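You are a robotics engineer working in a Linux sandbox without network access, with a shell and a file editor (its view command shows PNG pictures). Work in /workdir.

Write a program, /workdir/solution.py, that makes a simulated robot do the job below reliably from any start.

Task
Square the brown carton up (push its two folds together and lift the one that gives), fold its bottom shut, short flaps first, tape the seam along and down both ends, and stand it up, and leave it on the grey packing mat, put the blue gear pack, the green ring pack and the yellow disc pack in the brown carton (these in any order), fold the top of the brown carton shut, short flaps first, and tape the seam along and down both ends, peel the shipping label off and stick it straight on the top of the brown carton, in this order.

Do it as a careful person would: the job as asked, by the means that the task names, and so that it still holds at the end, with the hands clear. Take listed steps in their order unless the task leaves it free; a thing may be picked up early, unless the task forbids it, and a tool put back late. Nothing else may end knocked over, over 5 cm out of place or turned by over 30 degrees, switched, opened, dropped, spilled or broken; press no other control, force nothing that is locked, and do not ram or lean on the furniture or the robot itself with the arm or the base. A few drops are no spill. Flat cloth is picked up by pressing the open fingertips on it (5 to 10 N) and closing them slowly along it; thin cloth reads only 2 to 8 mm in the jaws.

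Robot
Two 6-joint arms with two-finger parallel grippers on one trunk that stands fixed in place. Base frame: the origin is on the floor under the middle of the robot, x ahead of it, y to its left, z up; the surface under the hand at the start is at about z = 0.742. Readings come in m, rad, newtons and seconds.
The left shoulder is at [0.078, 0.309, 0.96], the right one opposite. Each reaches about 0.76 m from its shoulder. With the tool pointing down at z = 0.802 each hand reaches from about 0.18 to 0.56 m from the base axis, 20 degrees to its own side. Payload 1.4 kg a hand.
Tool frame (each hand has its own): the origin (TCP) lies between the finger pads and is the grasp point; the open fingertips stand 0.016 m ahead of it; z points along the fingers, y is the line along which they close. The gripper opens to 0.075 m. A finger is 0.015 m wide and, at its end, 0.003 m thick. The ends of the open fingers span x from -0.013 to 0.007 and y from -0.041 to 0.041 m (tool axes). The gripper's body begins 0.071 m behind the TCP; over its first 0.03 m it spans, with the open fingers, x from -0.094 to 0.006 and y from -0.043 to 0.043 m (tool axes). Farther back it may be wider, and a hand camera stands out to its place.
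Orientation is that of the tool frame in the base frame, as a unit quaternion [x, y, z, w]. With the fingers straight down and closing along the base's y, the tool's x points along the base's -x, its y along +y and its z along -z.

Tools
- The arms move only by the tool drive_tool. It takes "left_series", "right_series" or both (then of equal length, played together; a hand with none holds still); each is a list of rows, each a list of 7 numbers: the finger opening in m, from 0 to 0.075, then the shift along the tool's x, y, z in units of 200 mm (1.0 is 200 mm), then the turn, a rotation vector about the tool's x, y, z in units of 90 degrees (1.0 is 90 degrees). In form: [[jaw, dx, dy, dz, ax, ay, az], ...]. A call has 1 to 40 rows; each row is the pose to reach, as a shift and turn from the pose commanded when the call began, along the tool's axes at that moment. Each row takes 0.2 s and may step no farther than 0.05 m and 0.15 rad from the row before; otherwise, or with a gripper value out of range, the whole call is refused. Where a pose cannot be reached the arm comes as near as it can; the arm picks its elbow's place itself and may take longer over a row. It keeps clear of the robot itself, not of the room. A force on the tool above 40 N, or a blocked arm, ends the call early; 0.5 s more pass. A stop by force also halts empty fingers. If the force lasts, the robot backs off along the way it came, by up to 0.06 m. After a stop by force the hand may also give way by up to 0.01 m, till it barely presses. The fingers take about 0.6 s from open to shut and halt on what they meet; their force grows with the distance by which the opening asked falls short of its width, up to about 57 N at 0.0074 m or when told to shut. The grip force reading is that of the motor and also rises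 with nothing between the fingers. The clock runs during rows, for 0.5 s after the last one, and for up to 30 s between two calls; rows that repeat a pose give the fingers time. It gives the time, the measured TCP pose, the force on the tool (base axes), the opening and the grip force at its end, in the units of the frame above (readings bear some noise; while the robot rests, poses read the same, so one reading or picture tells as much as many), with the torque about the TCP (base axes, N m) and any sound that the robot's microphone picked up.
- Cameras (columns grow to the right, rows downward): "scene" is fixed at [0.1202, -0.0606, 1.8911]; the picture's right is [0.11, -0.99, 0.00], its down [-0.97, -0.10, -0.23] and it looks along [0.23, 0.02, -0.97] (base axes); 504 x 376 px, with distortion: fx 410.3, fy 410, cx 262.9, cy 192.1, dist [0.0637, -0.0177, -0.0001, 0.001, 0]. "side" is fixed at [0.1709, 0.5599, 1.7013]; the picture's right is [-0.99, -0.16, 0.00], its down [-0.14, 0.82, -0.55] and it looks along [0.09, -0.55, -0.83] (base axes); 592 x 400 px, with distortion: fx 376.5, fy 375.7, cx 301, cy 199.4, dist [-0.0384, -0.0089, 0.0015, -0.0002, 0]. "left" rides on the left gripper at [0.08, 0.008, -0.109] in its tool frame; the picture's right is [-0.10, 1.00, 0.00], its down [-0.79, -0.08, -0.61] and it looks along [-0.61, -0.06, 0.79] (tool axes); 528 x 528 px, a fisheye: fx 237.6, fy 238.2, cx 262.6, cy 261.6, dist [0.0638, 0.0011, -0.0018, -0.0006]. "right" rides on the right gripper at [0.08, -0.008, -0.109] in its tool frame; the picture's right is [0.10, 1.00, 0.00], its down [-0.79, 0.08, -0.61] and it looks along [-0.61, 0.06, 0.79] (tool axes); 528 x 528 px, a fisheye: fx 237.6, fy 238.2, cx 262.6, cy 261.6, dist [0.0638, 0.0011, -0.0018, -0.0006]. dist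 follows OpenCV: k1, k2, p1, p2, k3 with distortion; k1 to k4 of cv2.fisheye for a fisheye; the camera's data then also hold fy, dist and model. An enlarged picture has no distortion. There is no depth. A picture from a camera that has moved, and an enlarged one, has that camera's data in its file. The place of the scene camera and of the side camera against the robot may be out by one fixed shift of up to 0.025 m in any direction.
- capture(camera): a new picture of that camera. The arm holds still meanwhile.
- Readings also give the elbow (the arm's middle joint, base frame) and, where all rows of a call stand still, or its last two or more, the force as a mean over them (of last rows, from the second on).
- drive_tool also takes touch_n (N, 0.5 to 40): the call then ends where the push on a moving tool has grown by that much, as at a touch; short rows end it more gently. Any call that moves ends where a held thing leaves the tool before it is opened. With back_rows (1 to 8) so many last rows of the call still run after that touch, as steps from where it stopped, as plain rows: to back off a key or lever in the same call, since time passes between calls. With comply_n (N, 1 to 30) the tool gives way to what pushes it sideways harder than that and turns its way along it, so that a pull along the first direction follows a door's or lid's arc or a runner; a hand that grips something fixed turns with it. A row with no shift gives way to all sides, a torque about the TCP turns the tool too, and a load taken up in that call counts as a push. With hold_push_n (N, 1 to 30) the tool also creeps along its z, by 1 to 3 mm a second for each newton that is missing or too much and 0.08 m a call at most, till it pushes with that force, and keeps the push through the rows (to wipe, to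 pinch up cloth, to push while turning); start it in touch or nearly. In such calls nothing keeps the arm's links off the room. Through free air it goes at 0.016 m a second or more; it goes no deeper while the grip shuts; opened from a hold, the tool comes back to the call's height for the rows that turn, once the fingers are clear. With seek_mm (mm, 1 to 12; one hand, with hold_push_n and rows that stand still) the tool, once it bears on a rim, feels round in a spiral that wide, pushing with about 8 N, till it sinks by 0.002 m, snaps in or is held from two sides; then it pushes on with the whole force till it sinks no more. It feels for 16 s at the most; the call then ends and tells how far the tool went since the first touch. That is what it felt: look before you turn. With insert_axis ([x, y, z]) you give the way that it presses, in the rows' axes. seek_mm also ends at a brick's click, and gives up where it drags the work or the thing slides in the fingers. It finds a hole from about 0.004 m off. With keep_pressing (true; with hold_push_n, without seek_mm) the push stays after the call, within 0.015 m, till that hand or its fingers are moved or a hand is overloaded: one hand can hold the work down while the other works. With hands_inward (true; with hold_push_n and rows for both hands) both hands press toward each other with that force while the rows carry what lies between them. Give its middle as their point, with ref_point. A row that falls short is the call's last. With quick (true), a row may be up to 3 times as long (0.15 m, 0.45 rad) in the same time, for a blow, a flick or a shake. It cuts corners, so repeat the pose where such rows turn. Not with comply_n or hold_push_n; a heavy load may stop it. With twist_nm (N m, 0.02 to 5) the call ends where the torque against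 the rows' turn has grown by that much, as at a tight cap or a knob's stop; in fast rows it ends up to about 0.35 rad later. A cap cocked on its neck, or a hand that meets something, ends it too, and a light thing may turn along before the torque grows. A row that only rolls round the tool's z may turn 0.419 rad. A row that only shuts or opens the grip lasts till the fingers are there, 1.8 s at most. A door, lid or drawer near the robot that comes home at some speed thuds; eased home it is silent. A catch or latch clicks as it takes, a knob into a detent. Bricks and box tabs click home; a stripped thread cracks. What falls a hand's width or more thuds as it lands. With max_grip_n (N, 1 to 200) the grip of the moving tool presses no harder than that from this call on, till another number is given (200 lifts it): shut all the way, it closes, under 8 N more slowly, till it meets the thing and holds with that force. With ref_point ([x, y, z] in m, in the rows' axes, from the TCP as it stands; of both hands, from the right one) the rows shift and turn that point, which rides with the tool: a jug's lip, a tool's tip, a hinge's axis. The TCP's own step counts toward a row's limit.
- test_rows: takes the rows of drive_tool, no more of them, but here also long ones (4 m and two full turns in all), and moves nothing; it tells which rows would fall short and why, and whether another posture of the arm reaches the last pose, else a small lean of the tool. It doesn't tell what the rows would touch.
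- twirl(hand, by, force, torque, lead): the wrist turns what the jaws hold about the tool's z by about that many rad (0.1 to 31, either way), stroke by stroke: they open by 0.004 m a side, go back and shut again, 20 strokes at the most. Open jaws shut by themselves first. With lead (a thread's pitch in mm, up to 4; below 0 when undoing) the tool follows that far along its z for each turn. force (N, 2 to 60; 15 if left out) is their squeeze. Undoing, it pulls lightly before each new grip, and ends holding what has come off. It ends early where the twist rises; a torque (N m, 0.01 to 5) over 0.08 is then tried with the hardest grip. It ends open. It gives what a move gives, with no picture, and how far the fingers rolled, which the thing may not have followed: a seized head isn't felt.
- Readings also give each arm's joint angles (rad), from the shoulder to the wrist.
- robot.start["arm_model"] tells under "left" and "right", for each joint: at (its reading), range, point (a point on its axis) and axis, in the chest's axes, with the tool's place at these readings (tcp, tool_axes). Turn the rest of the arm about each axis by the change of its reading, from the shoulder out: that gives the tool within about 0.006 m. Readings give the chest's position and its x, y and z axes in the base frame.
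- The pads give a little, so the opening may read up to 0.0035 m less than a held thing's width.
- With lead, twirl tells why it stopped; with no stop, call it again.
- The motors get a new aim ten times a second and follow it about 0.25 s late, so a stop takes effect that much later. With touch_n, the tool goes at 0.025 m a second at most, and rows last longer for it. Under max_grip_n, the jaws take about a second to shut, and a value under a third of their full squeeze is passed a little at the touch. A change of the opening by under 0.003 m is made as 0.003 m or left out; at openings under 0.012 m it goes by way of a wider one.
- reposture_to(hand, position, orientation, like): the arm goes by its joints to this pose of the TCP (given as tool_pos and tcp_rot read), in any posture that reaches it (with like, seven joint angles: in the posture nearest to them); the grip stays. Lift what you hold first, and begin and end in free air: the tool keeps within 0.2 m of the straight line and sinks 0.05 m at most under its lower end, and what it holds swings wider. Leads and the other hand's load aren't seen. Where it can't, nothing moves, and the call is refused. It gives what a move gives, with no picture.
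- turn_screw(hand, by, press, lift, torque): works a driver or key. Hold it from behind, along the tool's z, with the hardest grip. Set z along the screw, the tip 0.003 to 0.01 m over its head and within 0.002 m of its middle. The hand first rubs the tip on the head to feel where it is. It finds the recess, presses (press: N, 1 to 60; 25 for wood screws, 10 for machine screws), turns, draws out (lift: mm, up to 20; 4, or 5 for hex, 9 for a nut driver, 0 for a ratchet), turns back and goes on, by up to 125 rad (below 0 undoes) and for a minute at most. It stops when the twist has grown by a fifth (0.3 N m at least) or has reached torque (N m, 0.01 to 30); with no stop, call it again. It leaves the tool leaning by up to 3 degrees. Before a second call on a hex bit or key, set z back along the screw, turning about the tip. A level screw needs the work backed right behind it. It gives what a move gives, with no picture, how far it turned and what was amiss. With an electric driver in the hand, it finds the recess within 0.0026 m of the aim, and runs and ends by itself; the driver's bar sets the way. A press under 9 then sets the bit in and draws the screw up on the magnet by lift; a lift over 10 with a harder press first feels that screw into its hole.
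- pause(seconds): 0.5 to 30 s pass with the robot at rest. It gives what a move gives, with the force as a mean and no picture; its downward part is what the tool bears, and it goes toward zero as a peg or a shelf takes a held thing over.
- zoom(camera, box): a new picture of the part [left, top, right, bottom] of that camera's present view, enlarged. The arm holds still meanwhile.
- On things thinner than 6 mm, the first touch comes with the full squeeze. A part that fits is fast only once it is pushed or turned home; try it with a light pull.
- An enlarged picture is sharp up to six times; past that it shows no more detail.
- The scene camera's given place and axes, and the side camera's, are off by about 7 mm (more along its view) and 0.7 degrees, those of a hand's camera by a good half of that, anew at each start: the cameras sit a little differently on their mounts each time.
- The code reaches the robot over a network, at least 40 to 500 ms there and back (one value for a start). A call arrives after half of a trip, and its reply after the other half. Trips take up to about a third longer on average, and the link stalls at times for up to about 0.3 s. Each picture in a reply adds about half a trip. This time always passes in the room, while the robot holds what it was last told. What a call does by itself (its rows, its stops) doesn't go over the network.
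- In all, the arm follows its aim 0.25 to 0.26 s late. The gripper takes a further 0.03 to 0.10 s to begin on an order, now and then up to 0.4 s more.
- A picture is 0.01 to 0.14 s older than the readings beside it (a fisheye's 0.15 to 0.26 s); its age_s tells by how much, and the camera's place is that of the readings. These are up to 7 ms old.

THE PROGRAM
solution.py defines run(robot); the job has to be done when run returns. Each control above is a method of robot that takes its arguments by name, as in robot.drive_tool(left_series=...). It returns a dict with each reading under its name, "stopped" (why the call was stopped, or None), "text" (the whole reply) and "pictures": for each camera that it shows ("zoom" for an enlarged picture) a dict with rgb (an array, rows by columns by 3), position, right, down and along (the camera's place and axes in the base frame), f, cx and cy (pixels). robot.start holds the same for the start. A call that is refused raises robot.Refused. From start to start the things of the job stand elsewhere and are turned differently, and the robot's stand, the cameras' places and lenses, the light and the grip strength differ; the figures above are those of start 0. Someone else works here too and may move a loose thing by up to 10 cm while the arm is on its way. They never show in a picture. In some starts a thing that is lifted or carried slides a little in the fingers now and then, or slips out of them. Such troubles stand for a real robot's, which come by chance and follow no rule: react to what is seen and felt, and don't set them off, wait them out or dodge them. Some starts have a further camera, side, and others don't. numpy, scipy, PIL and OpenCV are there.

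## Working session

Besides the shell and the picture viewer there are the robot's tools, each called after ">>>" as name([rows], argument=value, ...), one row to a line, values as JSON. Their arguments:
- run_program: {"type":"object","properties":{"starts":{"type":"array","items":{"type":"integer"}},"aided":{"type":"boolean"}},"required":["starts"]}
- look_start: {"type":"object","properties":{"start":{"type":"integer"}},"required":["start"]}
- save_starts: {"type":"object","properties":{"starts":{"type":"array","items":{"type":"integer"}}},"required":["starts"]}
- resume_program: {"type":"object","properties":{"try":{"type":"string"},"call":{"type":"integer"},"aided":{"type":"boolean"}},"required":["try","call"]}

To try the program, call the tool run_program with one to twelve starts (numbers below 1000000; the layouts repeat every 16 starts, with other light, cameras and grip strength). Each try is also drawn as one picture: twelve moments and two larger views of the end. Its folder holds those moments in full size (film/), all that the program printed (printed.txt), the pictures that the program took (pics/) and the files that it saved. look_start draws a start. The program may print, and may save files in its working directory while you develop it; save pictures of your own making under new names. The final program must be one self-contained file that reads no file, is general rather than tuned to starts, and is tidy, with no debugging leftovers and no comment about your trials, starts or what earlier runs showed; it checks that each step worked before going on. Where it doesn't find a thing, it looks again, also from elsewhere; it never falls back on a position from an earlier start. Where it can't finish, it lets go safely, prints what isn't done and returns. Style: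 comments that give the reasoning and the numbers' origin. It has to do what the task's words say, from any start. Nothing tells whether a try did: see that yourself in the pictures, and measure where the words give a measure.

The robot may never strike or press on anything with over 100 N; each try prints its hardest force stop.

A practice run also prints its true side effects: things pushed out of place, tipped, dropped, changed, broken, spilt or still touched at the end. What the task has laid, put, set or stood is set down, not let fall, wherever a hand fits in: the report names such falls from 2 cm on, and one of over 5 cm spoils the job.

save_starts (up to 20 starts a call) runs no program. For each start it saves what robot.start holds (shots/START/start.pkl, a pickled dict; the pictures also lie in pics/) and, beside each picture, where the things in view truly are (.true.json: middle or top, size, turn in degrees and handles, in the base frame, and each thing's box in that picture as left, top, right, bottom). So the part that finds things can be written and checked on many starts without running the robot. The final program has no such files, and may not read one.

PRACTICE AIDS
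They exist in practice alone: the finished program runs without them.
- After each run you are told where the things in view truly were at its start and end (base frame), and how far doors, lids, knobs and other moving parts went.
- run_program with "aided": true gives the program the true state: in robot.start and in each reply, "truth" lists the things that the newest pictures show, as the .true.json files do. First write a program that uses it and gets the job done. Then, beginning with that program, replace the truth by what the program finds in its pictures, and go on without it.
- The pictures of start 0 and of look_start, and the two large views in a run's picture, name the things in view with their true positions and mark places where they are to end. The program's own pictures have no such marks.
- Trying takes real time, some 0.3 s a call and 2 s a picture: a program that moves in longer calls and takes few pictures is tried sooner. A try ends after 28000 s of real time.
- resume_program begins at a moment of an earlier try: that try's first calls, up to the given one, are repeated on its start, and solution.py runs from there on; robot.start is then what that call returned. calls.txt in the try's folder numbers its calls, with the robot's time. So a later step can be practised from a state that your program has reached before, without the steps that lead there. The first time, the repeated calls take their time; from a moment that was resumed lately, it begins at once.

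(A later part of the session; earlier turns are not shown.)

>>> run_program(starts=[132,135,118,148,151,164,167,154], aided=true)

```text
start 132: the program ran to its end; ended at 93 s after 55 calls; force stops 0; side effects: pk label is still touched; picture: runs/116_start132/film.png
truly, at the start (base frame, m): brown carton middle [0.564, -0.257, 0.744], turned -126.0 degrees; grey packing mat top [0.585, -0.25, 0.742], turned -90.0 degrees; blue gear pack middle [0.452, 0.23, 0.754], turned -51.0 degrees; brown carton inside top [0.528, -0.231, 0.82], turned -126.0 degrees; green ring pack middle [0.476, 0.001, 0.756], turned 156.0 degrees; yellow disc pack middle [0.484, 0.089, 0.754], turned 75.0 degrees; shipping label middle [0.686, 0.073, 0.815], turned -78.0 degrees; brown carton back bottom flap middle [0.405, -0.327, 0.753], turned to 0.0 degrees (shut 90.0, open 0.0); brown carton front bottom flap middle [0.492, -0.205, 0.744], turned to 0.0 degrees (shut 90.0, open 0.0); brown carton left bottom flap middle [0.516, -0.179, 0.75], turned to 0.0 degrees (shut 90.0, open 0.0); brown carton right bottom flap middle [0.387, -0.358, 0.746], turned to -0.0 degrees (shut 90.0, open 0.0); brown carton back wall middle [0.477, -0.379, 0.753], turned to 178.0 degrees (shut 90.0, open 0.0); brown carton left wall middle [0.585, -0.229, 0.75], turned to 2.0 degrees (shut 90.0, open 0.0); brown carton back top flap middle [0.549, -0.431, 0.753], turned to 0.0 degrees (shut 90.0, open 0.0); brown carton front top flap middle [0.636, -0.309, 0.744], turned to 0.0 degrees (shut 90.0, open 0.0); brown carton left top flap middle [0.654, -0.278, 0.75], turned to 0.0 degrees (shut 90.0, open 0.0)
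truly, at the end (base frame, m): brown carton middle [0.564, -0.257, 0.744], turned -126.0 degrees; grey packing mat top [0.585, -0.25, 0.742], turned -90.0 degrees; blue gear pack middle [0.452, 0.23, 0.754], turned -51.0 degrees; brown carton inside top [0.528, -0.231, 0.82], turned -126.0 degrees; green ring pack middle [0.476, 0.001, 0.756], turned 156.0 degrees; yellow disc pack middle [0.484, 0.089, 0.754], turned 75.0 degrees; shipping label middle [0.475, -0.179, 0.885], turned -178.0 degrees; brown carton left bottom flap middle [0.516, -0.179, 0.75], turned to 0.0 degrees (shut 90.0, open 0.0); brown carton front bottom flap middle [0.492, -0.205, 0.744], turned to 0.0 degrees (shut 90.0, open 0.0); brown carton left wall middle [0.585, -0.229, 0.75], turned to 2.0 degrees (shut 90.0, open 0.0); brown carton left top flap middle [0.654, -0.278, 0.75], turned to 0.0 degrees (shut 90.0, open 0.0); brown carton front top flap middle [0.636, -0.309, 0.744], turned to 0.0 degrees (shut 90.0, open 0.0); brown carton back bottom flap middle [0.405, -0.327, 0.753], turned to 0.0 degrees (shut 90.0, open 0.0); brown carton back wall middle [0.477, -0.379, 0.753], turned to 178.0 degrees (shut 90.0, open 0.0); brown carton right bottom flap middle [0.387, -0.358, 0.746], turned to -0.0 degrees (shut 90.0, open 0.0); brown carton back top flap middle [0.549, -0.431, 0.753], turned to 0.0 degrees (shut 90.0, open 0.0)
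truly, parts that move: brown carton back bottom flap turns from 90 (shut) to 0 (open) degrees: 0 at the start, 0 to 0 on the way, 0 at the end; brown carton front bottom flap turns from 90 (shut) to 0 (open) degrees: 0 at the start, 0 to 0 on the way, 0 at the end; brown carton left bottom flap turns from 90 (shut) to 0 (open) degrees: 0 at the start, 0 to 0 on the way, 0 at the end; brown carton right bottom flap turns from 90 (shut) to 0 (open) degrees: -0 at the start, -0 to -0 on the way, -0 at the end; brown carton back wall turns from 90 (shut) to 0 (open) degrees: 178 at the start, 178 to 178 on the way, 178 at the end; brown carton left wall turns from 90 (shut) to 0 (open) degrees: 2 at the start, 2 to 2 on the way, 2 at the end; brown carton back top flap turns from 90 (shut) to 0 (open) degrees: 0 at the start, 0 to 0 on the way, 0 at the end; brown carton front top flap turns from 90 (shut) to 0 (open) degrees: 0 at the start, 0 to 0 on the way, 0 at the end
34 END left plan tip [-1 -12 -2] z [0.06 0.90 -0.44]
45 END open tip-label [-1 -13 -1] label moved [0 0 0] yaw 0.0 tilt 0 gap 25.2 lag [1 1 1]
47 END shut tip-label [-0 -14 1] label moved [1 3 4] yaw -1.0 tilt 5 gap 0.3 lag [-2 2 -5]
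49 END up tip-label [1 -15 4] label moved [-3 -9 23] yaw -1.0 tilt 4 gap 0.3 lag [-1 -2 2]
51 END out tip-label [0 -15 4] label moved [0 -30 76] yaw -1.0 tilt 3 gap 0.3 lag [-1 -0 -1]
53 END over tip-label [-13 3 5] label moved [204 -257 70] yaw -100.0 tilt 13 gap 0.3 lag [-0 0 -1]
55 END in feeder True

start 135: the program ran to its end; ended at 95 s after 59 calls; force stops 0; side effects: pk label is still touched; picture: runs/116_start135/film.png
truly, at the start (base frame, m): brown carton middle [0.526, -0.276, 0.744], turned -77.0 degrees; grey packing mat top [0.585, -0.3, 0.742], turned -90.0 degrees; blue gear pack middle [0.556, 0.147, 0.754], turned 41.0 degrees; brown carton inside top [0.483, -0.286, 0.82], turned -77.0 degrees; green ring pack middle [0.411, 0.105, 0.755], turned -96.0 degrees; yellow disc pack middle [0.506, -0.044, 0.754], turned 150.0 degrees; shipping label middle [0.747, 0.015, 0.815], turned -85.0 degrees; brown carton left bottom flap middle [0.435, -0.261, 0.75], turned to 0.0 degrees (shut 90.0, open 0.0); brown carton front bottom flap middle [0.439, -0.296, 0.744], turned to 0.0 degrees (shut 90.0, open 0.0); brown carton left wall middle [0.518, -0.242, 0.75], turned to 2.0 degrees (shut 90.0, open 0.0); brown carton back bottom flap middle [0.473, -0.442, 0.753], turned to 0.0 degrees (shut 90.0, open 0.0); brown carton left top flap middle [0.601, -0.223, 0.75], turned to 0.0 degrees (shut 90.0, open 0.0); brown carton front top flap middle [0.613, -0.256, 0.744], turned to 0.0 degrees (shut 90.0, open 0.0); brown carton right bottom flap middle [0.485, -0.475, 0.746], turned to -0.0 degrees (shut 90.0, open 0.0); brown carton back wall middle [0.56, -0.422, 0.753], turned to 178.0 degrees (shut 90.0, open 0.0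); brown carton right wall middle [0.567, -0.457, 0.746], turned to 2.0 degrees (shut 90.0, open 0.0)
truly, at the end (base frame, m): brown carton middle [0.526, -0.276, 0.744], turned -77.0 degrees; grey packing mat top [0.585, -0.3, 0.742], turned -90.0 degrees; blue gear pack middle [0.556, 0.147, 0.754], turned 41.0 degrees; brown carton inside top [0.483, -0.286, 0.82], turned -77.0 degrees; green ring pack middle [0.411, 0.105, 0.755], turned -96.0 degrees; yellow disc pack middle [0.506, -0.044, 0.754], turned 150.0 degrees; shipping label middle [0.474, -0.22, 0.882], turned -174.0 degrees; brown carton left wall middle [0.518, -0.242, 0.75], turned to 2.0 degrees (shut 90.0, open 0.0); brown carton left bottom flap middle [0.435, -0.261, 0.75], turned to 0.0 degrees (shut 90.0, open 0.0); brown carton front bottom flap middle [0.439, -0.296, 0.744], turned to 0.0 degrees (shut 90.0, open 0.0); brown carton left top flap middle [0.601, -0.223, 0.75], turned to 0.0 degrees (shut 90.0, open 0.0); brown carton front top flap middle [0.613, -0.256, 0.744], turned to 0.0 degrees (shut 90.0, open 0.0); brown carton back wall middle [0.56, -0.422, 0.753], turned to 178.0 degrees (shut 90.0, open 0.0); brown carton back bottom flap middle [0.473, -0.442, 0.753], turned to 0.0 degrees (shut 90.0, open 0.0); brown carton back top flap middle [0.646, -0.402, 0.753], turned to 0.0 degrees (shut 90.0, open 0.0); brown carton right wall middle [0.567, -0.457, 0.746], turned to 2.0 degrees (shut 90.0, open 0.0)
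truly, parts that move: brown carton left bottom flap turns from 90 (shut) to 0 (open) degrees: 0 at the start, 0 to 0 on the way, 0 at the end; brown carton front bottom flap turns from 90 (shut) to 0 (open) degrees: 0 at the start, 0 to 0 on the way, 0 at the end; brown carton left wall turns from 90 (shut) to 0 (open) degrees: 2 at the start, 2 to 2 on the way, 2 at the end; brown carton back bottom flap turns from 90 (shut) to 0 (open) degrees: 0 at the start, 0 to 0 on the way, 0 at the end; brown carton left top flap turns from 90 (shut) to 0 (open) degrees: 0 at the start, 0 to 0 on the way, 0 at the end; brown carton front top flap turns from 90 (shut) to 0 (open) degrees: 0 at the start, 0 to 0 on the way, 0 at the end; brown carton right bottom flap turns from 90 (shut) to 0 (open) degrees: -0 at the start, -0 to -0 on the way, -0 at the end; brown carton back wall turns from 90 (shut) to 0 (open) degrees: 178 at the start, 178 to 178 on the way, 178 at the end
36 END left plan tip [4 -12 -2] z [-0.04 0.89 -0.45]
49 END open tip-label [4 -13 2] label moved [0 0 0] yaw 0.0 tilt 0 gap 25.0 lag [-0 2 1]
51 END shut tip-label [5 -13 3] label moved [0 1 3] yaw 1.0 tilt 1 gap 0.1 lag [-1 2 -2]
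53 END up tip-label [5 -13 8] label moved [-1 -9 18] yaw 1.0 tilt 23 gap 0.1 lag [-2 -0 3]
55 END out tip-label [6 -12 10] label moved [-2 -31 67] yaw 1.0 tilt 28 gap 0.1 lag [-1 -1 2]
57 END over tip-label [-11 -4 10] label moved [209 -292 67] yaw -89.0 tilt 37 gap 0.1 lag [-2 1 -2]
59 END in feeder False

start 118: the program ran to its end; ended at 80 s after 52 calls; force stops 0; side effects: pk label is still touched; picture: runs/116_start118/film.png
truly, at the start (base frame, m): grey packing mat top [0.385, -0.25, 0.742], turned -90.0 degrees; blue gear pack middle [0.365, 0.194, 0.754], turned -23.0 degrees; brown carton inside top [0.38, -0.178, 0.82], turned -172.0 degrees; green ring pack middle [0.233, 0.035, 0.755], turned -68.0 degrees; yellow disc pack middle [0.452, 0.069, 0.754], turned 3.0 degrees; shipping label middle [0.55, 0.064, 0.815], turned -101.0 degrees; brown carton left bottom flap middle [0.409, -0.133, 0.75], turned to 0.0 degrees (shut 90.0, open 0.0); brown carton front bottom flap middle [0.374, -0.134, 0.744], turned to 0.0 degrees (shut 90.0, open 0.0); brown carton left wall middle [0.42, -0.217, 0.75], turned to 2.0 degrees (shut 90.0, open 0.0); brown carton back bottom flap middle [0.225, -0.154, 0.753], turned to 0.0 degrees (shut 90.0, open 0.0); brown carton back wall middle [0.237, -0.242, 0.753], turned to 178.0 degrees (shut 90.0, open 0.0); brown carton left top flap middle [0.432, -0.302, 0.75], turned to 0.0 degrees (shut 90.0, open 0.0); brown carton front top flap middle [0.397, -0.31, 0.744], turned to 0.0 degrees (shut 90.0, open 0.0); brown carton right bottom flap middle [0.191, -0.163, 0.746], turned to -0.0 degrees (shut 90.0, open 0.0); brown carton back top flap middle [0.249, -0.33, 0.753], turned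 to 0.0 degrees (shut 90.0, open 0.0); brown carton right top flap middle [0.214, -0.331, 0.746], turned to -0.0 degrees (shut 90.0, open 0.0)
truly, at the end (base frame, m): brown carton middle [0.386, -0.222, 0.744], turned -172.0 degrees; grey packing mat top [0.385, -0.25, 0.742], turned -90.0 degrees; blue gear pack middle [0.365, 0.194, 0.754], turned -23.0 degrees; brown carton inside top [0.38, -0.178, 0.82], turned -172.0 degrees; green ring pack middle [0.233, 0.035, 0.755], turned -68.0 degrees; yellow disc pack middle [0.452, 0.069, 0.754], turned 3.0 degrees; shipping label middle [0.41, -0.173, 0.88], turned -175.0 degrees; brown carton left bottom flap middle [0.409, -0.133, 0.75], turned to 0.0 degrees (shut 90.0, open 0.0); brown carton front bottom flap middle [0.374, -0.134, 0.744], turned to 0.0 degrees (shut 90.0, open 0.0); brown carton left wall middle [0.42, -0.217, 0.75], turned to 2.0 degrees (shut 90.0, open 0.0); brown carton left top flap middle [0.432, -0.302, 0.75], turned to 0.0 degrees (shut 90.0, open 0.0); brown carton front top flap middle [0.397, -0.31, 0.744], turned to 0.0 degrees (shut 90.0, open 0.0); brown carton back bottom flap middle [0.225, -0.154, 0.753], turned to 0.0 degrees (shut 90.0, open 0.0); brown carton back wall middle [0.237, -0.242, 0.753], turned to 178.0 degrees (shut 90.0, open 0.0); brown carton back top flap middle [0.249, -0.33, 0.753], turned to 0.0 degrees (shut 90.0, open 0.0); brown carton right top flap middle [0.214, -0.331, 0.746], turned to -0.0 degrees (shut 90.0, open 0.0)
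truly, parts that move: brown carton left bottom flap turns from 90 (shut) to 0 (open) degrees: 0 at the start, 0 to 0 on the way, 0 at the end; brown carton front bottom flap turns from 90 (shut) to 0 (open) degrees: 0 at the start, 0 to 0 on the way, 0 at the end; brown carton left wall turns from 90 (shut) to 0 (open) degrees: 2 at the start, 2 to 2 on the way, 2 at the end; brown carton back bottom flap turns from 90 (shut) to 0 (open) degrees: 0 at the start, 0 to 0 on the way, 0 at the end; brown carton back wall turns from 90 (shut) to 0 (open) degrees: 178 at the start, 178 to 178 on the way, 178 at the end; brown carton left top flap turns from 90 (shut) to 0 (open) degrees: 0 at the start, 0 to 0 on the way, 0 at the end; brown carton front top flap turns from 90 (shut) to 0 (open) degrees: 0 at the start, 0 to 0 on the way, 0 at the end; brown carton right bottom flap turns from 90 (shut) to 0 (open) degrees: -0 at the start, -0 to -0 on the way, -0 at the end
34 END left plan tip [1 -12 -2] z [0.00 0.86 -0.51]
44 END open tip-label [3 -17 2] label moved [0 0 0] yaw 0.0 tilt 0 gap 25.1 lag [2 0 1]
46 END shut tip-label [3 -16 3] label moved [-0 1 0] yaw 0.0 tilt 30 gap 0.0 lag [-1 1 -1]
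48 END up tip-label [4 -14 11] label moved [-1 -13 19] yaw 0.0 tilt 32 gap 0.0 lag [-1 -0 2]
50 END out tip-label [4 -14 11] label moved [-2 -33 71] yaw 0.0 tilt 32 gap 0.0 lag [-2 0 -1]
52 END over tip-label [-11 -7 10] label moved [260 -89 65] yaw -74.0 tilt 37 gap 0.0 lag [1 1 -1]
52 END from(self.rig, self.helper, feeder.corners(), (0.18, 0.3), (30, 60), facing=-feeder.pose[:3, 1])
  File "solution.py", line 1443, in look_from
    rig.travel(arm, tools[merit.argmax()])
    ~~~~~~~~~~^^^^^^^^^^^^^^^^^^^^^^^^^^^^
  File "solution.py", line 668, in travel
    paths = [plan_path(arm, q, boxes, other.body(), margin, seed) for seed in range(6 if arm.held else 1)]
             ~~~~~~~~~^^^^^^^^^^^^^^^^^^^^^^^^^^^^^^^^^^^^^^^^^^^
  File "solution.py", line 454, in plan_path
    raise Mishap(f"the {arm.name} hand finds no free way")
<run_path>.Mishap: the right hand finds no free way

start 148: the program ran to its end; ended at 90 s after 56 calls; force stops 0; side effects: pk label is still touched; picture: runs/116_start148/film.png
truly, at the start (base frame, m): brown carton middle [0.564, -0.257, 0.744], turned -126.0 degrees; grey packing mat top [0.585, -0.25, 0.742], turned -90.0 degrees; blue gear pack middle [0.452, 0.23, 0.754], turned -51.0 degrees; brown carton inside top [0.528, -0.231, 0.82], turned -126.0 degrees; green ring pack middle [0.476, 0.001, 0.756], turned 156.0 degrees; yellow disc pack middle [0.484, 0.089, 0.754], turned 75.0 degrees; shipping label middle [0.686, 0.073, 0.815], turned -78.0 degrees; brown carton back bottom flap middle [0.405, -0.327, 0.753], turned to 0.0 degrees (shut 90.0, open 0.0); brown carton right bottom flap middle [0.387, -0.358, 0.746], turned to -0.0 degrees (shut 90.0, open 0.0); brown carton front bottom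 flap middle [0.492, -0.205, 0.744], turned to 0.0 degrees (shut 90.0, open 0.0); brown carton left bottom flap middle [0.516, -0.179, 0.75], turned to 0.0 degrees (shut 90.0, open 0.0); brown carton back wall middle [0.477, -0.379, 0.753], turned to 178.0 degrees (shut 90.0, open 0.0); brown carton left wall middle [0.585, -0.229, 0.75], turned to 2.0 degrees (shut 90.0, open 0.0); brown carton back top flap middle [0.549, -0.431, 0.753], turned to 0.0 degrees (shut 90.0, open 0.0); brown carton front top flap middle [0.636, -0.309, 0.744], turned to 0.0 degrees (shut 90.0, open 0.0); brown carton left top flap middle [0.654, -0.278, 0.75], turned to 0.0 degrees (shut 90.0, open 0.0)
truly, at the end (base frame, m): grey packing mat top [0.585, -0.25, 0.742], turned -90.0 degrees; blue gear pack middle [0.452, 0.23, 0.754], turned -51.0 degrees; brown carton inside top [0.528, -0.231, 0.82], turned -126.0 degrees; green ring pack middle [0.476, 0.001, 0.756], turned 156.0 degrees; yellow disc pack middle [0.484, 0.089, 0.754], turned 75.0 degrees; shipping label middle [0.474, -0.178, 0.881], turned -178.0 degrees; brown carton left bottom flap middle [0.516, -0.179, 0.75], turned to 0.0 degrees (shut 90.0, open 0.0); brown carton front bottom flap middle [0.492, -0.205, 0.744], turned to 0.0 degrees (shut 90.0, open 0.0); brown carton left wall middle [0.585, -0.229, 0.75], turned to 2.0 degrees (shut 90.0, open 0.0); brown carton back bottom flap middle [0.405, -0.327, 0.753], turned to 0.0 degrees (shut 90.0, open 0.0); brown carton left top flap middle [0.654, -0.278, 0.75], turned to 0.0 degrees (shut 90.0, open 0.0); brown carton front top flap middle [0.636, -0.309, 0.744], turned to 0.0 degrees (shut 90.0, open 0.0); brown carton back wall middle [0.477, -0.379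, 0.753], turned to 178.0 degrees (shut 90.0, open 0.0); brown carton right bottom flap middle [0.387, -0.358, 0.746], turned to -0.0 degrees (shut 90.0, open 0.0); brown carton back top flap middle [0.549, -0.431, 0.753], turned to 0.0 degrees (shut 90.0, open 0.0); leaflet middle [0.877, -0.238, 0.873], turned -91.0 degrees
truly, parts that move: brown carton back bottom flap turns from 90 (shut) to 0 (open) degrees: 0 at the start, 0 to 0 on the way, 0 at the end; brown carton right bottom flap turns from 90 (shut) to 0 (open) degrees: -0 at the start, -0 to -0 on the way, -0 at the end; brown carton front bottom flap turns from 90 (shut) to 0 (open) degrees: 0 at the start, 0 to 0 on the way, 0 at the end; brown carton left bottom flap turns from 90 (shut) to 0 (open) degrees: 0 at the start, 0 to 0 on the way, 0 at the end; brown carton back wall turns from 90 (shut) to 0 (open) degrees: 178 at the start, 178 to 178 on the way, 178 at the end; brown carton left wall turns from 90 (shut) to 0 (open) degrees: 2 at the start, 2 to 2 on the way, 2 at the end; brown carton back top flap turns from 90 (shut) to 0 (open) degrees: 0 at the start, 0 to 0 on the way, 0 at the end; brown carton front top flap turns from 90 (shut) to 0 (open) degrees: 0 at the start, 0 to 0 on the way, 0 at the end
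34 END left plan tip [3 -12 -2] z [0.07 0.90 -0.42]
46 END open tip-label [4 -12 -3] label moved [0 0 0] yaw 0.0 tilt 0 gap 24.5 lag [2 3 1]
48 END shut tip-label [4 -12 -0] label moved [1 3 5] yaw -1.0 tilt 6 gap 0.0 lag [-1 3 -6]
50 END up tip-label [6 -11 8] label moved [-2 -10 20] yaw 0.0 tilt 27 gap 0.0 lag [-1 -1 0]
52 END out tip-label [5 -12 7] label moved [-1 -28 72] yaw 0.0 tilt 27 gap 0.0 lag [-2 -1 -1]
54 END over tip-label [-10 -2 10] label moved [203 -259 66] yaw -100.0 tilt 37 gap 0.0 lag [1 0 -1]
56 END in feeder False

start 151: the program ran to its end; ended at 89 s after 54 calls; force stops 0; side effects: pk label is still touched; picture: runs/116_start151/film.png
truly, at the start (base frame, m): brown carton middle [0.526, -0.276, 0.744], turned -77.0 degrees; grey packing mat top [0.585, -0.3, 0.742], turned -90.0 degrees; blue gear pack middle [0.556, 0.147, 0.754], turned 41.0 degrees; brown carton inside top [0.483, -0.286, 0.82], turned -77.0 degrees; green ring pack middle [0.411, 0.105, 0.755], turned -96.0 degrees; yellow disc pack middle [0.506, -0.044, 0.754], turned 150.0 degrees; shipping label middle [0.747, 0.015, 0.815], turned -85.0 degrees; brown carton left bottom flap middle [0.435, -0.261, 0.75], turned to 0.0 degrees (shut 90.0, open 0.0); brown carton front bottom flap middle [0.439, -0.296, 0.744], turned to 0.0 degrees (shut 90.0, open 0.0); brown carton left wall middle [0.518, -0.242, 0.75], turned to 2.0 degrees (shut 90.0, open 0.0); brown carton left top flap middle [0.601, -0.223, 0.75], turned to 0.0 degrees (shut 90.0, open 0.0); brown carton back bottom flap middle [0.473, -0.442, 0.753], turned to 0.0 degrees (shut 90.0, open 0.0); brown carton front top flap middle [0.613, -0.256, 0.744], turned to 0.0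 degrees (shut 90.0, open 0.0); brown carton back wall middle [0.56, -0.422, 0.753], turned to 178.0 degrees (shut 90.0, open 0.0); brown carton right wall middle [0.567, -0.457, 0.746], turned to 2.0 degrees (shut 90.0, open 0.0); brown carton back top flap middle [0.646, -0.402, 0.753], turned to 0.0 degrees (shut 90.0, open 0.0)
truly, at the end (base frame, m): brown carton middle [0.526, -0.276, 0.744], turned -77.0 degrees; grey packing mat top [0.585, -0.3, 0.742], turned -90.0 degrees; blue gear pack middle [0.556, 0.147, 0.754], turned 41.0 degrees; brown carton inside top [0.483, -0.286, 0.82], turned -77.0 degrees; green ring pack middle [0.411, 0.105, 0.755], turned -96.0 degrees; yellow disc pack middle [0.506, -0.044, 0.754], turned 150.0 degrees; shipping label middle [0.477, -0.218, 0.883], turned -174.0 degrees; brown carton left wall middle [0.518, -0.242, 0.75], turned to 2.0 degrees (shut 90.0, open 0.0); brown carton left bottom flap middle [0.435, -0.261, 0.75], turned to 0.0 degrees (shut 90.0, open 0.0); brown carton front bottom flap middle [0.439, -0.296, 0.744], turned to 0.0 degrees (shut 90.0, open 0.0); brown carton left top flap middle [0.601, -0.223, 0.75], turned to 0.0 degrees (shut 90.0, open 0.0); brown carton front top flap middle [0.613, -0.256, 0.744], turned to 0.0 degrees (shut 90.0, open 0.0); brown carton back wall middle [0.56, -0.422, 0.753], turned to 178.0 degrees (shut 90.0, open 0.0); brown carton back bottom flap middle [0.473, -0.442, 0.753], turned to 0.0 degrees (shut 90.0, open 0.0); brown carton back top flap middle [0.646, -0.402, 0.753], turned to 0.0 degrees (shut 90.0, open 0.0); brown carton right wall middle [0.567, -0.457, 0.746], turned to 2.0 degrees (shut 90.0, open 0.0)
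truly, parts that move: brown carton left bottom flap turns from 90 (shut) to 0 (open) degrees: 0 at the start, 0 to 0 on the way, 0 at the end; brown carton front bottom flap turns from 90 (shut) to 0 (open) degrees: 0 at the start, 0 to 0 on the way, 0 at the end; brown carton left wall turns from 90 (shut) to 0 (open) degrees: 2 at the start, 2 to 2 on the way, 2 at the end; brown carton left top flap turns from 90 (shut) to 0 (open) degrees: 0 at the start, 0 to 0 on the way, 0 at the end; brown carton back bottom flap turns from 90 (shut) to 0 (open) degrees: 0 at the start, 0 to 0 on the way, 0 at the end; brown carton front top flap turns from 90 (shut) to 0 (open) degrees: 0 at the start, 0 to 0 on the way, 0 at the end; brown carton back wall turns from 90 (shut) to 0 (open) degrees: 178 at the start, 178 to 178 on the way, 178 at the end; brown carton right wall turns from 90 (shut) to 0 (open) degrees: 2 at the start, 2 to 2 on the way, 2 at the end
36 END left plan tip [4 -12 -2] z [-0.04 0.89 -0.45]
44 END open tip-label [6 -13 -1] label moved [0 0 0] yaw 0.0 tilt 0 gap 25.3 lag [0 1 -2]
46 END shut tip-label [5 -13 1] label moved [1 1 0] yaw 1.0 tilt 17 gap 0.2 lag [-1 2 -4]
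48 END up tip-label [6 -12 8] label moved [-3 -11 17] yaw 1.0 tilt 29 gap 0.2 lag [-0 -2 4]
50 END out tip-label [6 -12 9] label moved [-1 -30 69] yaw 1.0 tilt 28 gap 0.2 lag [-2 -0 1]
52 END over tip-label [-10 -4 9] label moved [208 -289 68] yaw -89.0 tilt 37 gap 0.2 lag [-3 0 -3]
54 END in feeder False

start 164: the program ran to its end; ended at 93 s after 53 calls; force stops 0; side effects: pk label is still touched; picture: runs/116_start164/film.png
truly, at the start (base frame, m): brown carton middle [0.564, -0.257, 0.744], turned -126.0 degrees; grey packing mat top [0.585, -0.25, 0.742], turned -90.0 degrees; blue gear pack middle [0.452, 0.23, 0.754], turned -51.0 degrees; brown carton inside top [0.528, -0.231, 0.82], turned -126.0 degrees; green ring pack middle [0.476, 0.001, 0.756], turned 156.0 degrees; yellow disc pack middle [0.484, 0.089, 0.754], turned 75.0 degrees; shipping label middle [0.686, 0.073, 0.815], turned -78.0 degrees; brown carton back bottom flap middle [0.405, -0.327, 0.753], turned to 0.0 degrees (shut 90.0, open 0.0); brown carton right bottom flap middle [0.387, -0.358, 0.746], turned to -0.0 degrees (shut 90.0, open 0.0); brown carton front bottom flap middle [0.492, -0.205, 0.744], turned to 0.0 degrees (shut 90.0, open 0.0); brown carton left bottom flap middle [0.516, -0.179, 0.75], turned to 0.0 degrees (shut 90.0, open 0.0); brown carton back wall middle [0.477, -0.379, 0.753], turned to 178.0 degrees (shut 90.0, open 0.0); brown carton left wall middle [0.585, -0.229, 0.75], turned to 2.0 degrees (shut 90.0, open 0.0); brown carton back top flap middle [0.549, -0.431, 0.753], turned to 0.0 degrees (shut 90.0, open 0.0); brown carton front top flap middle [0.636, -0.309, 0.744], turned to 0.0 degrees (shut 90.0, open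 0.0); brown carton left top flap middle [0.654, -0.278, 0.75], turned to 0.0 degrees (shut 90.0, open 0.0)
truly, at the end (base frame, m): brown carton middle [0.564, -0.257, 0.744], turned -126.0 degrees; grey packing mat top [0.585, -0.25, 0.742], turned -90.0 degrees; blue gear pack middle [0.452, 0.23, 0.754], turned -51.0 degrees; brown carton inside top [0.528, -0.231, 0.82], turned -126.0 degrees; green ring pack middle [0.476, 0.001, 0.756], turned 156.0 degrees; yellow disc pack middle [0.484, 0.089, 0.754], turned 75.0 degrees; shipping label middle [0.475, -0.178, 0.883], turned -177.0 degrees; brown carton left bottom flap middle [0.516, -0.179, 0.75], turned to 0.0 degrees (shut 90.0, open 0.0); brown carton front bottom flap middle [0.492, -0.205, 0.744], turned to 0.0 degrees (shut 90.0, open 0.0); brown carton left wall middle [0.585, -0.229, 0.75], turned to 2.0 degrees (shut 90.0, open 0.0); brown carton back bottom flap middle [0.405, -0.327, 0.753], turned to 0.0 degrees (shut 90.0, open 0.0); brown carton left top flap middle [0.654, -0.278, 0.75], turned to 0.0 degrees (shut 90.0, open 0.0); brown carton back wall middle [0.477, -0.379, 0.753], turned to 178.0 degrees (shut 90.0, open 0.0); brown carton right bottom flap middle [0.387, -0.358, 0.746], turned to -0.0 degrees (shut 90.0, open 0.0); brown carton front top flap middle [0.636, -0.309, 0.744], turned to 0.0 degrees (shut 90.0, open 0.0); brown carton back top flap middle [0.549, -0.431, 0.753], turned to 0.0 degrees (shut 90.0, open 0.0)
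truly, parts that move: brown carton back bottom flap turns from 90 (shut) to 0 (open) degrees: 0 at the start, 0 to 0 on the way, 0 at the end; brown carton right bottom flap turns from 90 (shut) to 0 (open) degrees: -0 at the start, -0 to -0 on the way, -0 at the end; brown carton front bottom flap turns from 90 (shut) to 0 (open) degrees: 0 at the start, 0 to 0 on the way, 0 at the end; brown carton left bottom flap turns from 90 (shut) to 0 (open) degrees: 0 at the start, 0 to 0 on the way, 0 at the end; brown carton back wall turns from 90 (shut) to 0 (open) degrees: 178 at the start, 178 to 178 on the way, 178 at the end; brown carton left wall turns from 90 (shut) to 0 (open) degrees: 2 at the start, 2 to 2 on the way, 2 at the end; brown carton back top flap turns from 90 (shut) to 0 (open) degrees: 0 at the start, 0 to 0 on the way, 0 at the end; brown carton front top flap turns from 90 (shut) to 0 (open) degrees: 0 at the start, 0 to 0 on the way, 0 at the end
34 END left plan tip [0 -12 -2] z [0.08 0.90 -0.43]
43 END open tip-label [1 -13 -1] label moved [0 0 0] yaw 0.0 tilt 0 gap 25.1 lag [1 2 1]
45 END shut tip-label [1 -14 1] label moved [1 3 4] yaw -2.0 tilt 5 gap 0.4 lag [-1 2 -4]
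47 END up tip-label [2 -12 7] label moved [-2 -10 21] yaw -1.0 tilt 19 gap 0.4 lag [-1 -2 2]
49 END out tip-label [2 -13 7] label moved [-0 -31 72] yaw -1.0 tilt 19 gap 0.4 lag [-1 -1 -0]
51 END over tip-label [-11 1 8] label moved [202 -258 68] yaw -99.0 tilt 30 gap 0.4 lag [-0 0 -2]
53 END in feeder False

start 167: the program ran to its end; ended at 101 s after 56 calls; force stops 0; side effects: pk label is still touched; picture: runs/116_start167/film.png
truly, at the start (base frame, m): brown carton middle [0.526, -0.276, 0.744], turned -77.0 degrees; grey packing mat top [0.585, -0.3, 0.742], turned -90.0 degrees; blue gear pack middle [0.556, 0.147, 0.754], turned 41.0 degrees; brown carton inside top [0.483, -0.286, 0.82], turned -77.0 degrees; green ring pack middle [0.411, 0.105, 0.755], turned -96.0 degrees; yellow disc pack middle [0.506, -0.044, 0.754], turned 150.0 degrees; shipping label middle [0.747, 0.015, 0.815], turned -85.0 degrees; brown carton left bottom flap middle [0.435, -0.261, 0.75], turned to 0.0 degrees (shut 90.0, open 0.0); brown carton front bottom flap middle [0.439, -0.296, 0.744], turned to 0.0 degrees (shut 90.0, open 0.0); brown carton left wall middle [0.518, -0.242, 0.75], turned to 2.0 degrees (shut 90.0, open 0.0); brown carton left top flap middle [0.601, -0.223, 0.75], turned to 0.0 degrees (shut 90.0, open 0.0); brown carton back bottom flap middle [0.473, -0.442, 0.753], turned to 0.0 degrees (shut 90.0, open 0.0); brown carton front top flap middle [0.613, -0.256, 0.744], turned to 0.0 degrees (shut 90.0, open 0.0); brown carton back wall middle [0.56, -0.422, 0.753], turned to 178.0 degrees (shut 90.0, open 0.0); brown carton back top flap middle [0.646, -0.402, 0.753], turned to 0.0 degrees (shut 90.0, open 0.0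)
truly, at the end (base frame, m): brown carton middle [0.526, -0.276, 0.744], turned -77.0 degrees; grey packing mat top [0.585, -0.3, 0.742], turned -90.0 degrees; blue gear pack middle [0.556, 0.147, 0.754], turned 41.0 degrees; brown carton inside top [0.483, -0.286, 0.82], turned -77.0 degrees; green ring pack middle [0.411, 0.105, 0.755], turned -96.0 degrees; yellow disc pack middle [0.506, -0.044, 0.754], turned 150.0 degrees; shipping label middle [0.477, -0.221, 0.884], turned -175.0 degrees; brown carton left wall middle [0.518, -0.242, 0.75], turned to 2.0 degrees (shut 90.0, open 0.0); brown carton left bottom flap middle [0.435, -0.261, 0.75], turned to 0.0 degrees (shut 90.0, open 0.0); brown carton front bottom flap middle [0.439, -0.296, 0.744], turned to 0.0 degrees (shut 90.0, open 0.0); brown carton left top flap middle [0.601, -0.223, 0.75], turned to 0.0 degrees (shut 90.0, open 0.0); brown carton front top flap middle [0.613, -0.256, 0.744], turned to 0.0 degrees (shut 90.0, open 0.0); brown carton back wall middle [0.56, -0.422, 0.753], turned to 178.0 degrees (shut 90.0, open 0.0); brown carton back bottom flap middle [0.473, -0.442, 0.753], turned to 0.0 degrees (shut 90.0, open 0.0); brown carton back top flap middle [0.646, -0.402, 0.753], turned to 0.0 degrees (shut 90.0, open 0.0); leaflet middle [0.902, -0.315, 0.873], turned -79.0 degrees
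truly, parts that move: brown carton left bottom flap turns from 90 (shut) to 0 (open) degrees: 0 at the start, 0 to 0 on the way, 0 at the end; brown carton front bottom flap turns from 90 (shut) to 0 (open) degrees: 0 at the start, 0 to 0 on the way, 0 at the end; brown carton left wall turns from 90 (shut) to 0 (open) degrees: 2 at the start, 2 to 2 on the way, 2 at the end; brown carton left top flap turns from 90 (shut) to 0 (open) degrees: 0 at the start, 0 to 0 on the way, 0 at the end; brown carton back bottom flap turns from 90 (shut) to 0 (open) degrees: 0 at the start, 0 to 0 on the way, 0 at the end; brown carton front top flap turns from 90 (shut) to 0 (open) degrees: 0 at the start, 0 to 0 on the way, 0 at the end; brown carton back wall turns from 90 (shut) to 0 (open) degrees: 178 at the start, 178 to 178 on the way, 178 at the end; brown carton back top flap turns from 90 (shut) to 0 (open) degrees: 0 at the start, 0 to 0 on the way, 0 at the end
34 END left plan tip [5 -12 -2] z [-0.03 0.89 -0.45]
46 END open tip-label [7 -13 -2] label moved [0 0 0] yaw 0.0 tilt 0 gap 25.0 lag [1 2 0]
48 END shut tip-label [5 -14 6] label moved [2 3 10] yaw 0.0 tilt 16 gap 0.2 lag [-1 3 -17]
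50 END up tip-label [8 -14 7] label moved [-3 -9 18] yaw 0.0 tilt 19 gap 0.2 lag [0 -1 4]
52 END out tip-label [7 -14 8] label moved [-1 -29 70] yaw 1.0 tilt 20 gap 0.2 lag [-0 -0 1]
54 END over tip-label [-13 -6 8] label moved [210 -290 69] yaw -90.0 tilt 28 gap 0.2 lag [-2 0 -2]
56 END in feeder False

start 154: the program ran to its end; ended at 142 s after 68 calls; force stops 0; side effects: pk label is still touched; picture: runs/116_start154/film.png
truly, at the start (base frame, m): brown carton middle [0.504, -0.13, 0.744], turned -92.0 degrees; grey packing mat top [0.485, -0.15, 0.742], turned -90.0 degrees; blue gear pack middle [0.482, 0.146, 0.754], turned -116.0 degrees; brown carton inside top [0.46, -0.128, 0.82], turned -92.0 degrees; green ring pack middle [0.344, 0.148, 0.755], turned -24.0 degrees; yellow disc pack middle [0.433, 0.242, 0.754], turned -89.0 degrees; shipping label middle [0.655, 0.084, 0.815], turned -103.0 degrees; brown carton front bottom flap middle [0.416, -0.127, 0.744], turned to 0.0 degrees (shut 90.0, open 0.0); brown carton left bottom flap middle [0.421, -0.092, 0.75], turned to 0.0 degrees (shut 90.0, open 0.0); brown carton back bottom flap middle [0.409, -0.276, 0.753], turned to 0.0 degrees (shut 90.0, open 0.0); brown carton right bottom flap middle [0.412, -0.312, 0.746], turned to -0.0 degrees (shut 90.0, open 0.0); brown carton left wall middle [0.506, -0.095, 0.75], turned to 2.0 degrees (shut 90.0, open 0.0); brown carton back wall middle [0.498, -0.28, 0.753], turned to 178.0 degrees (shut 90.0, open 0.0); brown carton right wall middle [0.497, -0.315, 0.746], turned to 2.0 degrees (shut 90.0, open 0.0); brown carton left top flap middle [0.591, -0.099, 0.75], turned to 0.0 degrees (shut 90.0, open 0.0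); brown carton front top flap middle [0.593, -0.134, 0.744], turned to 0.0 degrees (shut 90.0, open 0.0)
truly, at the end (base frame, m): brown carton middle [0.504, -0.13, 0.744], turned -92.0 degrees; grey packing mat top [0.485, -0.15, 0.742], turned -90.0 degrees; blue gear pack middle [0.482, 0.146, 0.754], turned -116.0 degrees; brown carton inside top [0.46, -0.128, 0.82], turned -92.0 degrees; green ring pack middle [0.344, 0.148, 0.755], turned -24.0 degrees; yellow disc pack middle [0.433, 0.242, 0.754], turned -89.0 degrees; shipping label middle [0.402, -0.176, 0.884], turned -176.0 degrees; brown carton front bottom flap middle [0.416, -0.127, 0.744], turned to 0.0 degrees (shut 90.0, open 0.0); brown carton left bottom flap middle [0.421, -0.092, 0.75], turned to 0.0 degrees (shut 90.0, open 0.0); brown carton back bottom flap middle [0.409, -0.276, 0.753], turned to 0.0 degrees (shut 90.0, open 0.0); brown carton left wall middle [0.506, -0.095, 0.75], turned to 2.0 degrees (shut 90.0, open 0.0); brown carton back wall middle [0.498, -0.28, 0.753], turned to 178.0 degrees (shut 90.0, open 0.0); brown carton right bottom flap middle [0.412, -0.312, 0.746], turned to -0.0 degrees (shut 90.0, open 0.0); brown carton right wall middle [0.497, -0.315, 0.746], turned to 2.0 degrees (shut 90.0, open 0.0); brown carton left top flap middle [0.591, -0.099, 0.75], turned to 0.0 degrees (shut 90.0, open 0.0); brown carton front top flap middle [0.593, -0.134, 0.744], turned to 0.0 degrees (shut 90.0, open 0.0)
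truly, parts that move: brown carton front bottom flap turns from 90 (shut) to 0 (open) degrees: 0 at the start, 0 to 0 on the way, 0 at the end; brown carton left bottom flap turns from 90 (shut) to 0 (open) degrees: 0 at the start, 0 to 0 on the way, 0 at the end; brown carton back bottom flap turns from 90 (shut) to 0 (open) degrees: 0 at the start, 0 to 0 on the way, 0 at the end; brown carton right bottom flap turns from 90 (shut) to 0 (open) degrees: -0 at the start, -0 to -0 on the way, -0 at the end; brown carton left wall turns from 90 (shut) to 0 (open) degrees: 2 at the start, 2 to 2 on the way, 2 at the end; brown carton back wall turns from 90 (shut) to 0 (open) degrees: 178 at the start, 178 to 178 on the way, 178 at the end; brown carton right wall turns from 90 (shut) to 0 (open) degrees: 2 at the start, 2 to 2 on the way, 2 at the end; brown carton left top flap turns from 90 (shut) to 0 (open) degrees: 0 at the start, 0 to 0 on the way, 0 at the end
47 END left plan tip [-0 -12 -2] z [0.00 0.87 -0.50]
57 END open tip-label [0 -13 0] label moved [0 0 0] yaw 0.0 tilt 0 gap 25.4 lag [0 3 3]
59 END shut tip-label [-0 -12 -1] label moved [0 0 5] yaw 0.0 tilt 5 gap 0.3 lag [-1 2 -1]
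61 END up tip-label [1 -10 6] label moved [-0 -13 23] yaw 0.0 tilt 23 gap 0.3 lag [0 1 2]
63 END out tip-label [2 -10 6] label moved [-2 -32 73] yaw 1.0 tilt 24 gap 0.3 lag [-2 -0 1]
65 END over tip-label [-9 -4 7] label moved [305 -193 68] yaw -73.0 tilt 30 gap 0.3 lag [3 2 0]
68 END in feeder False
```

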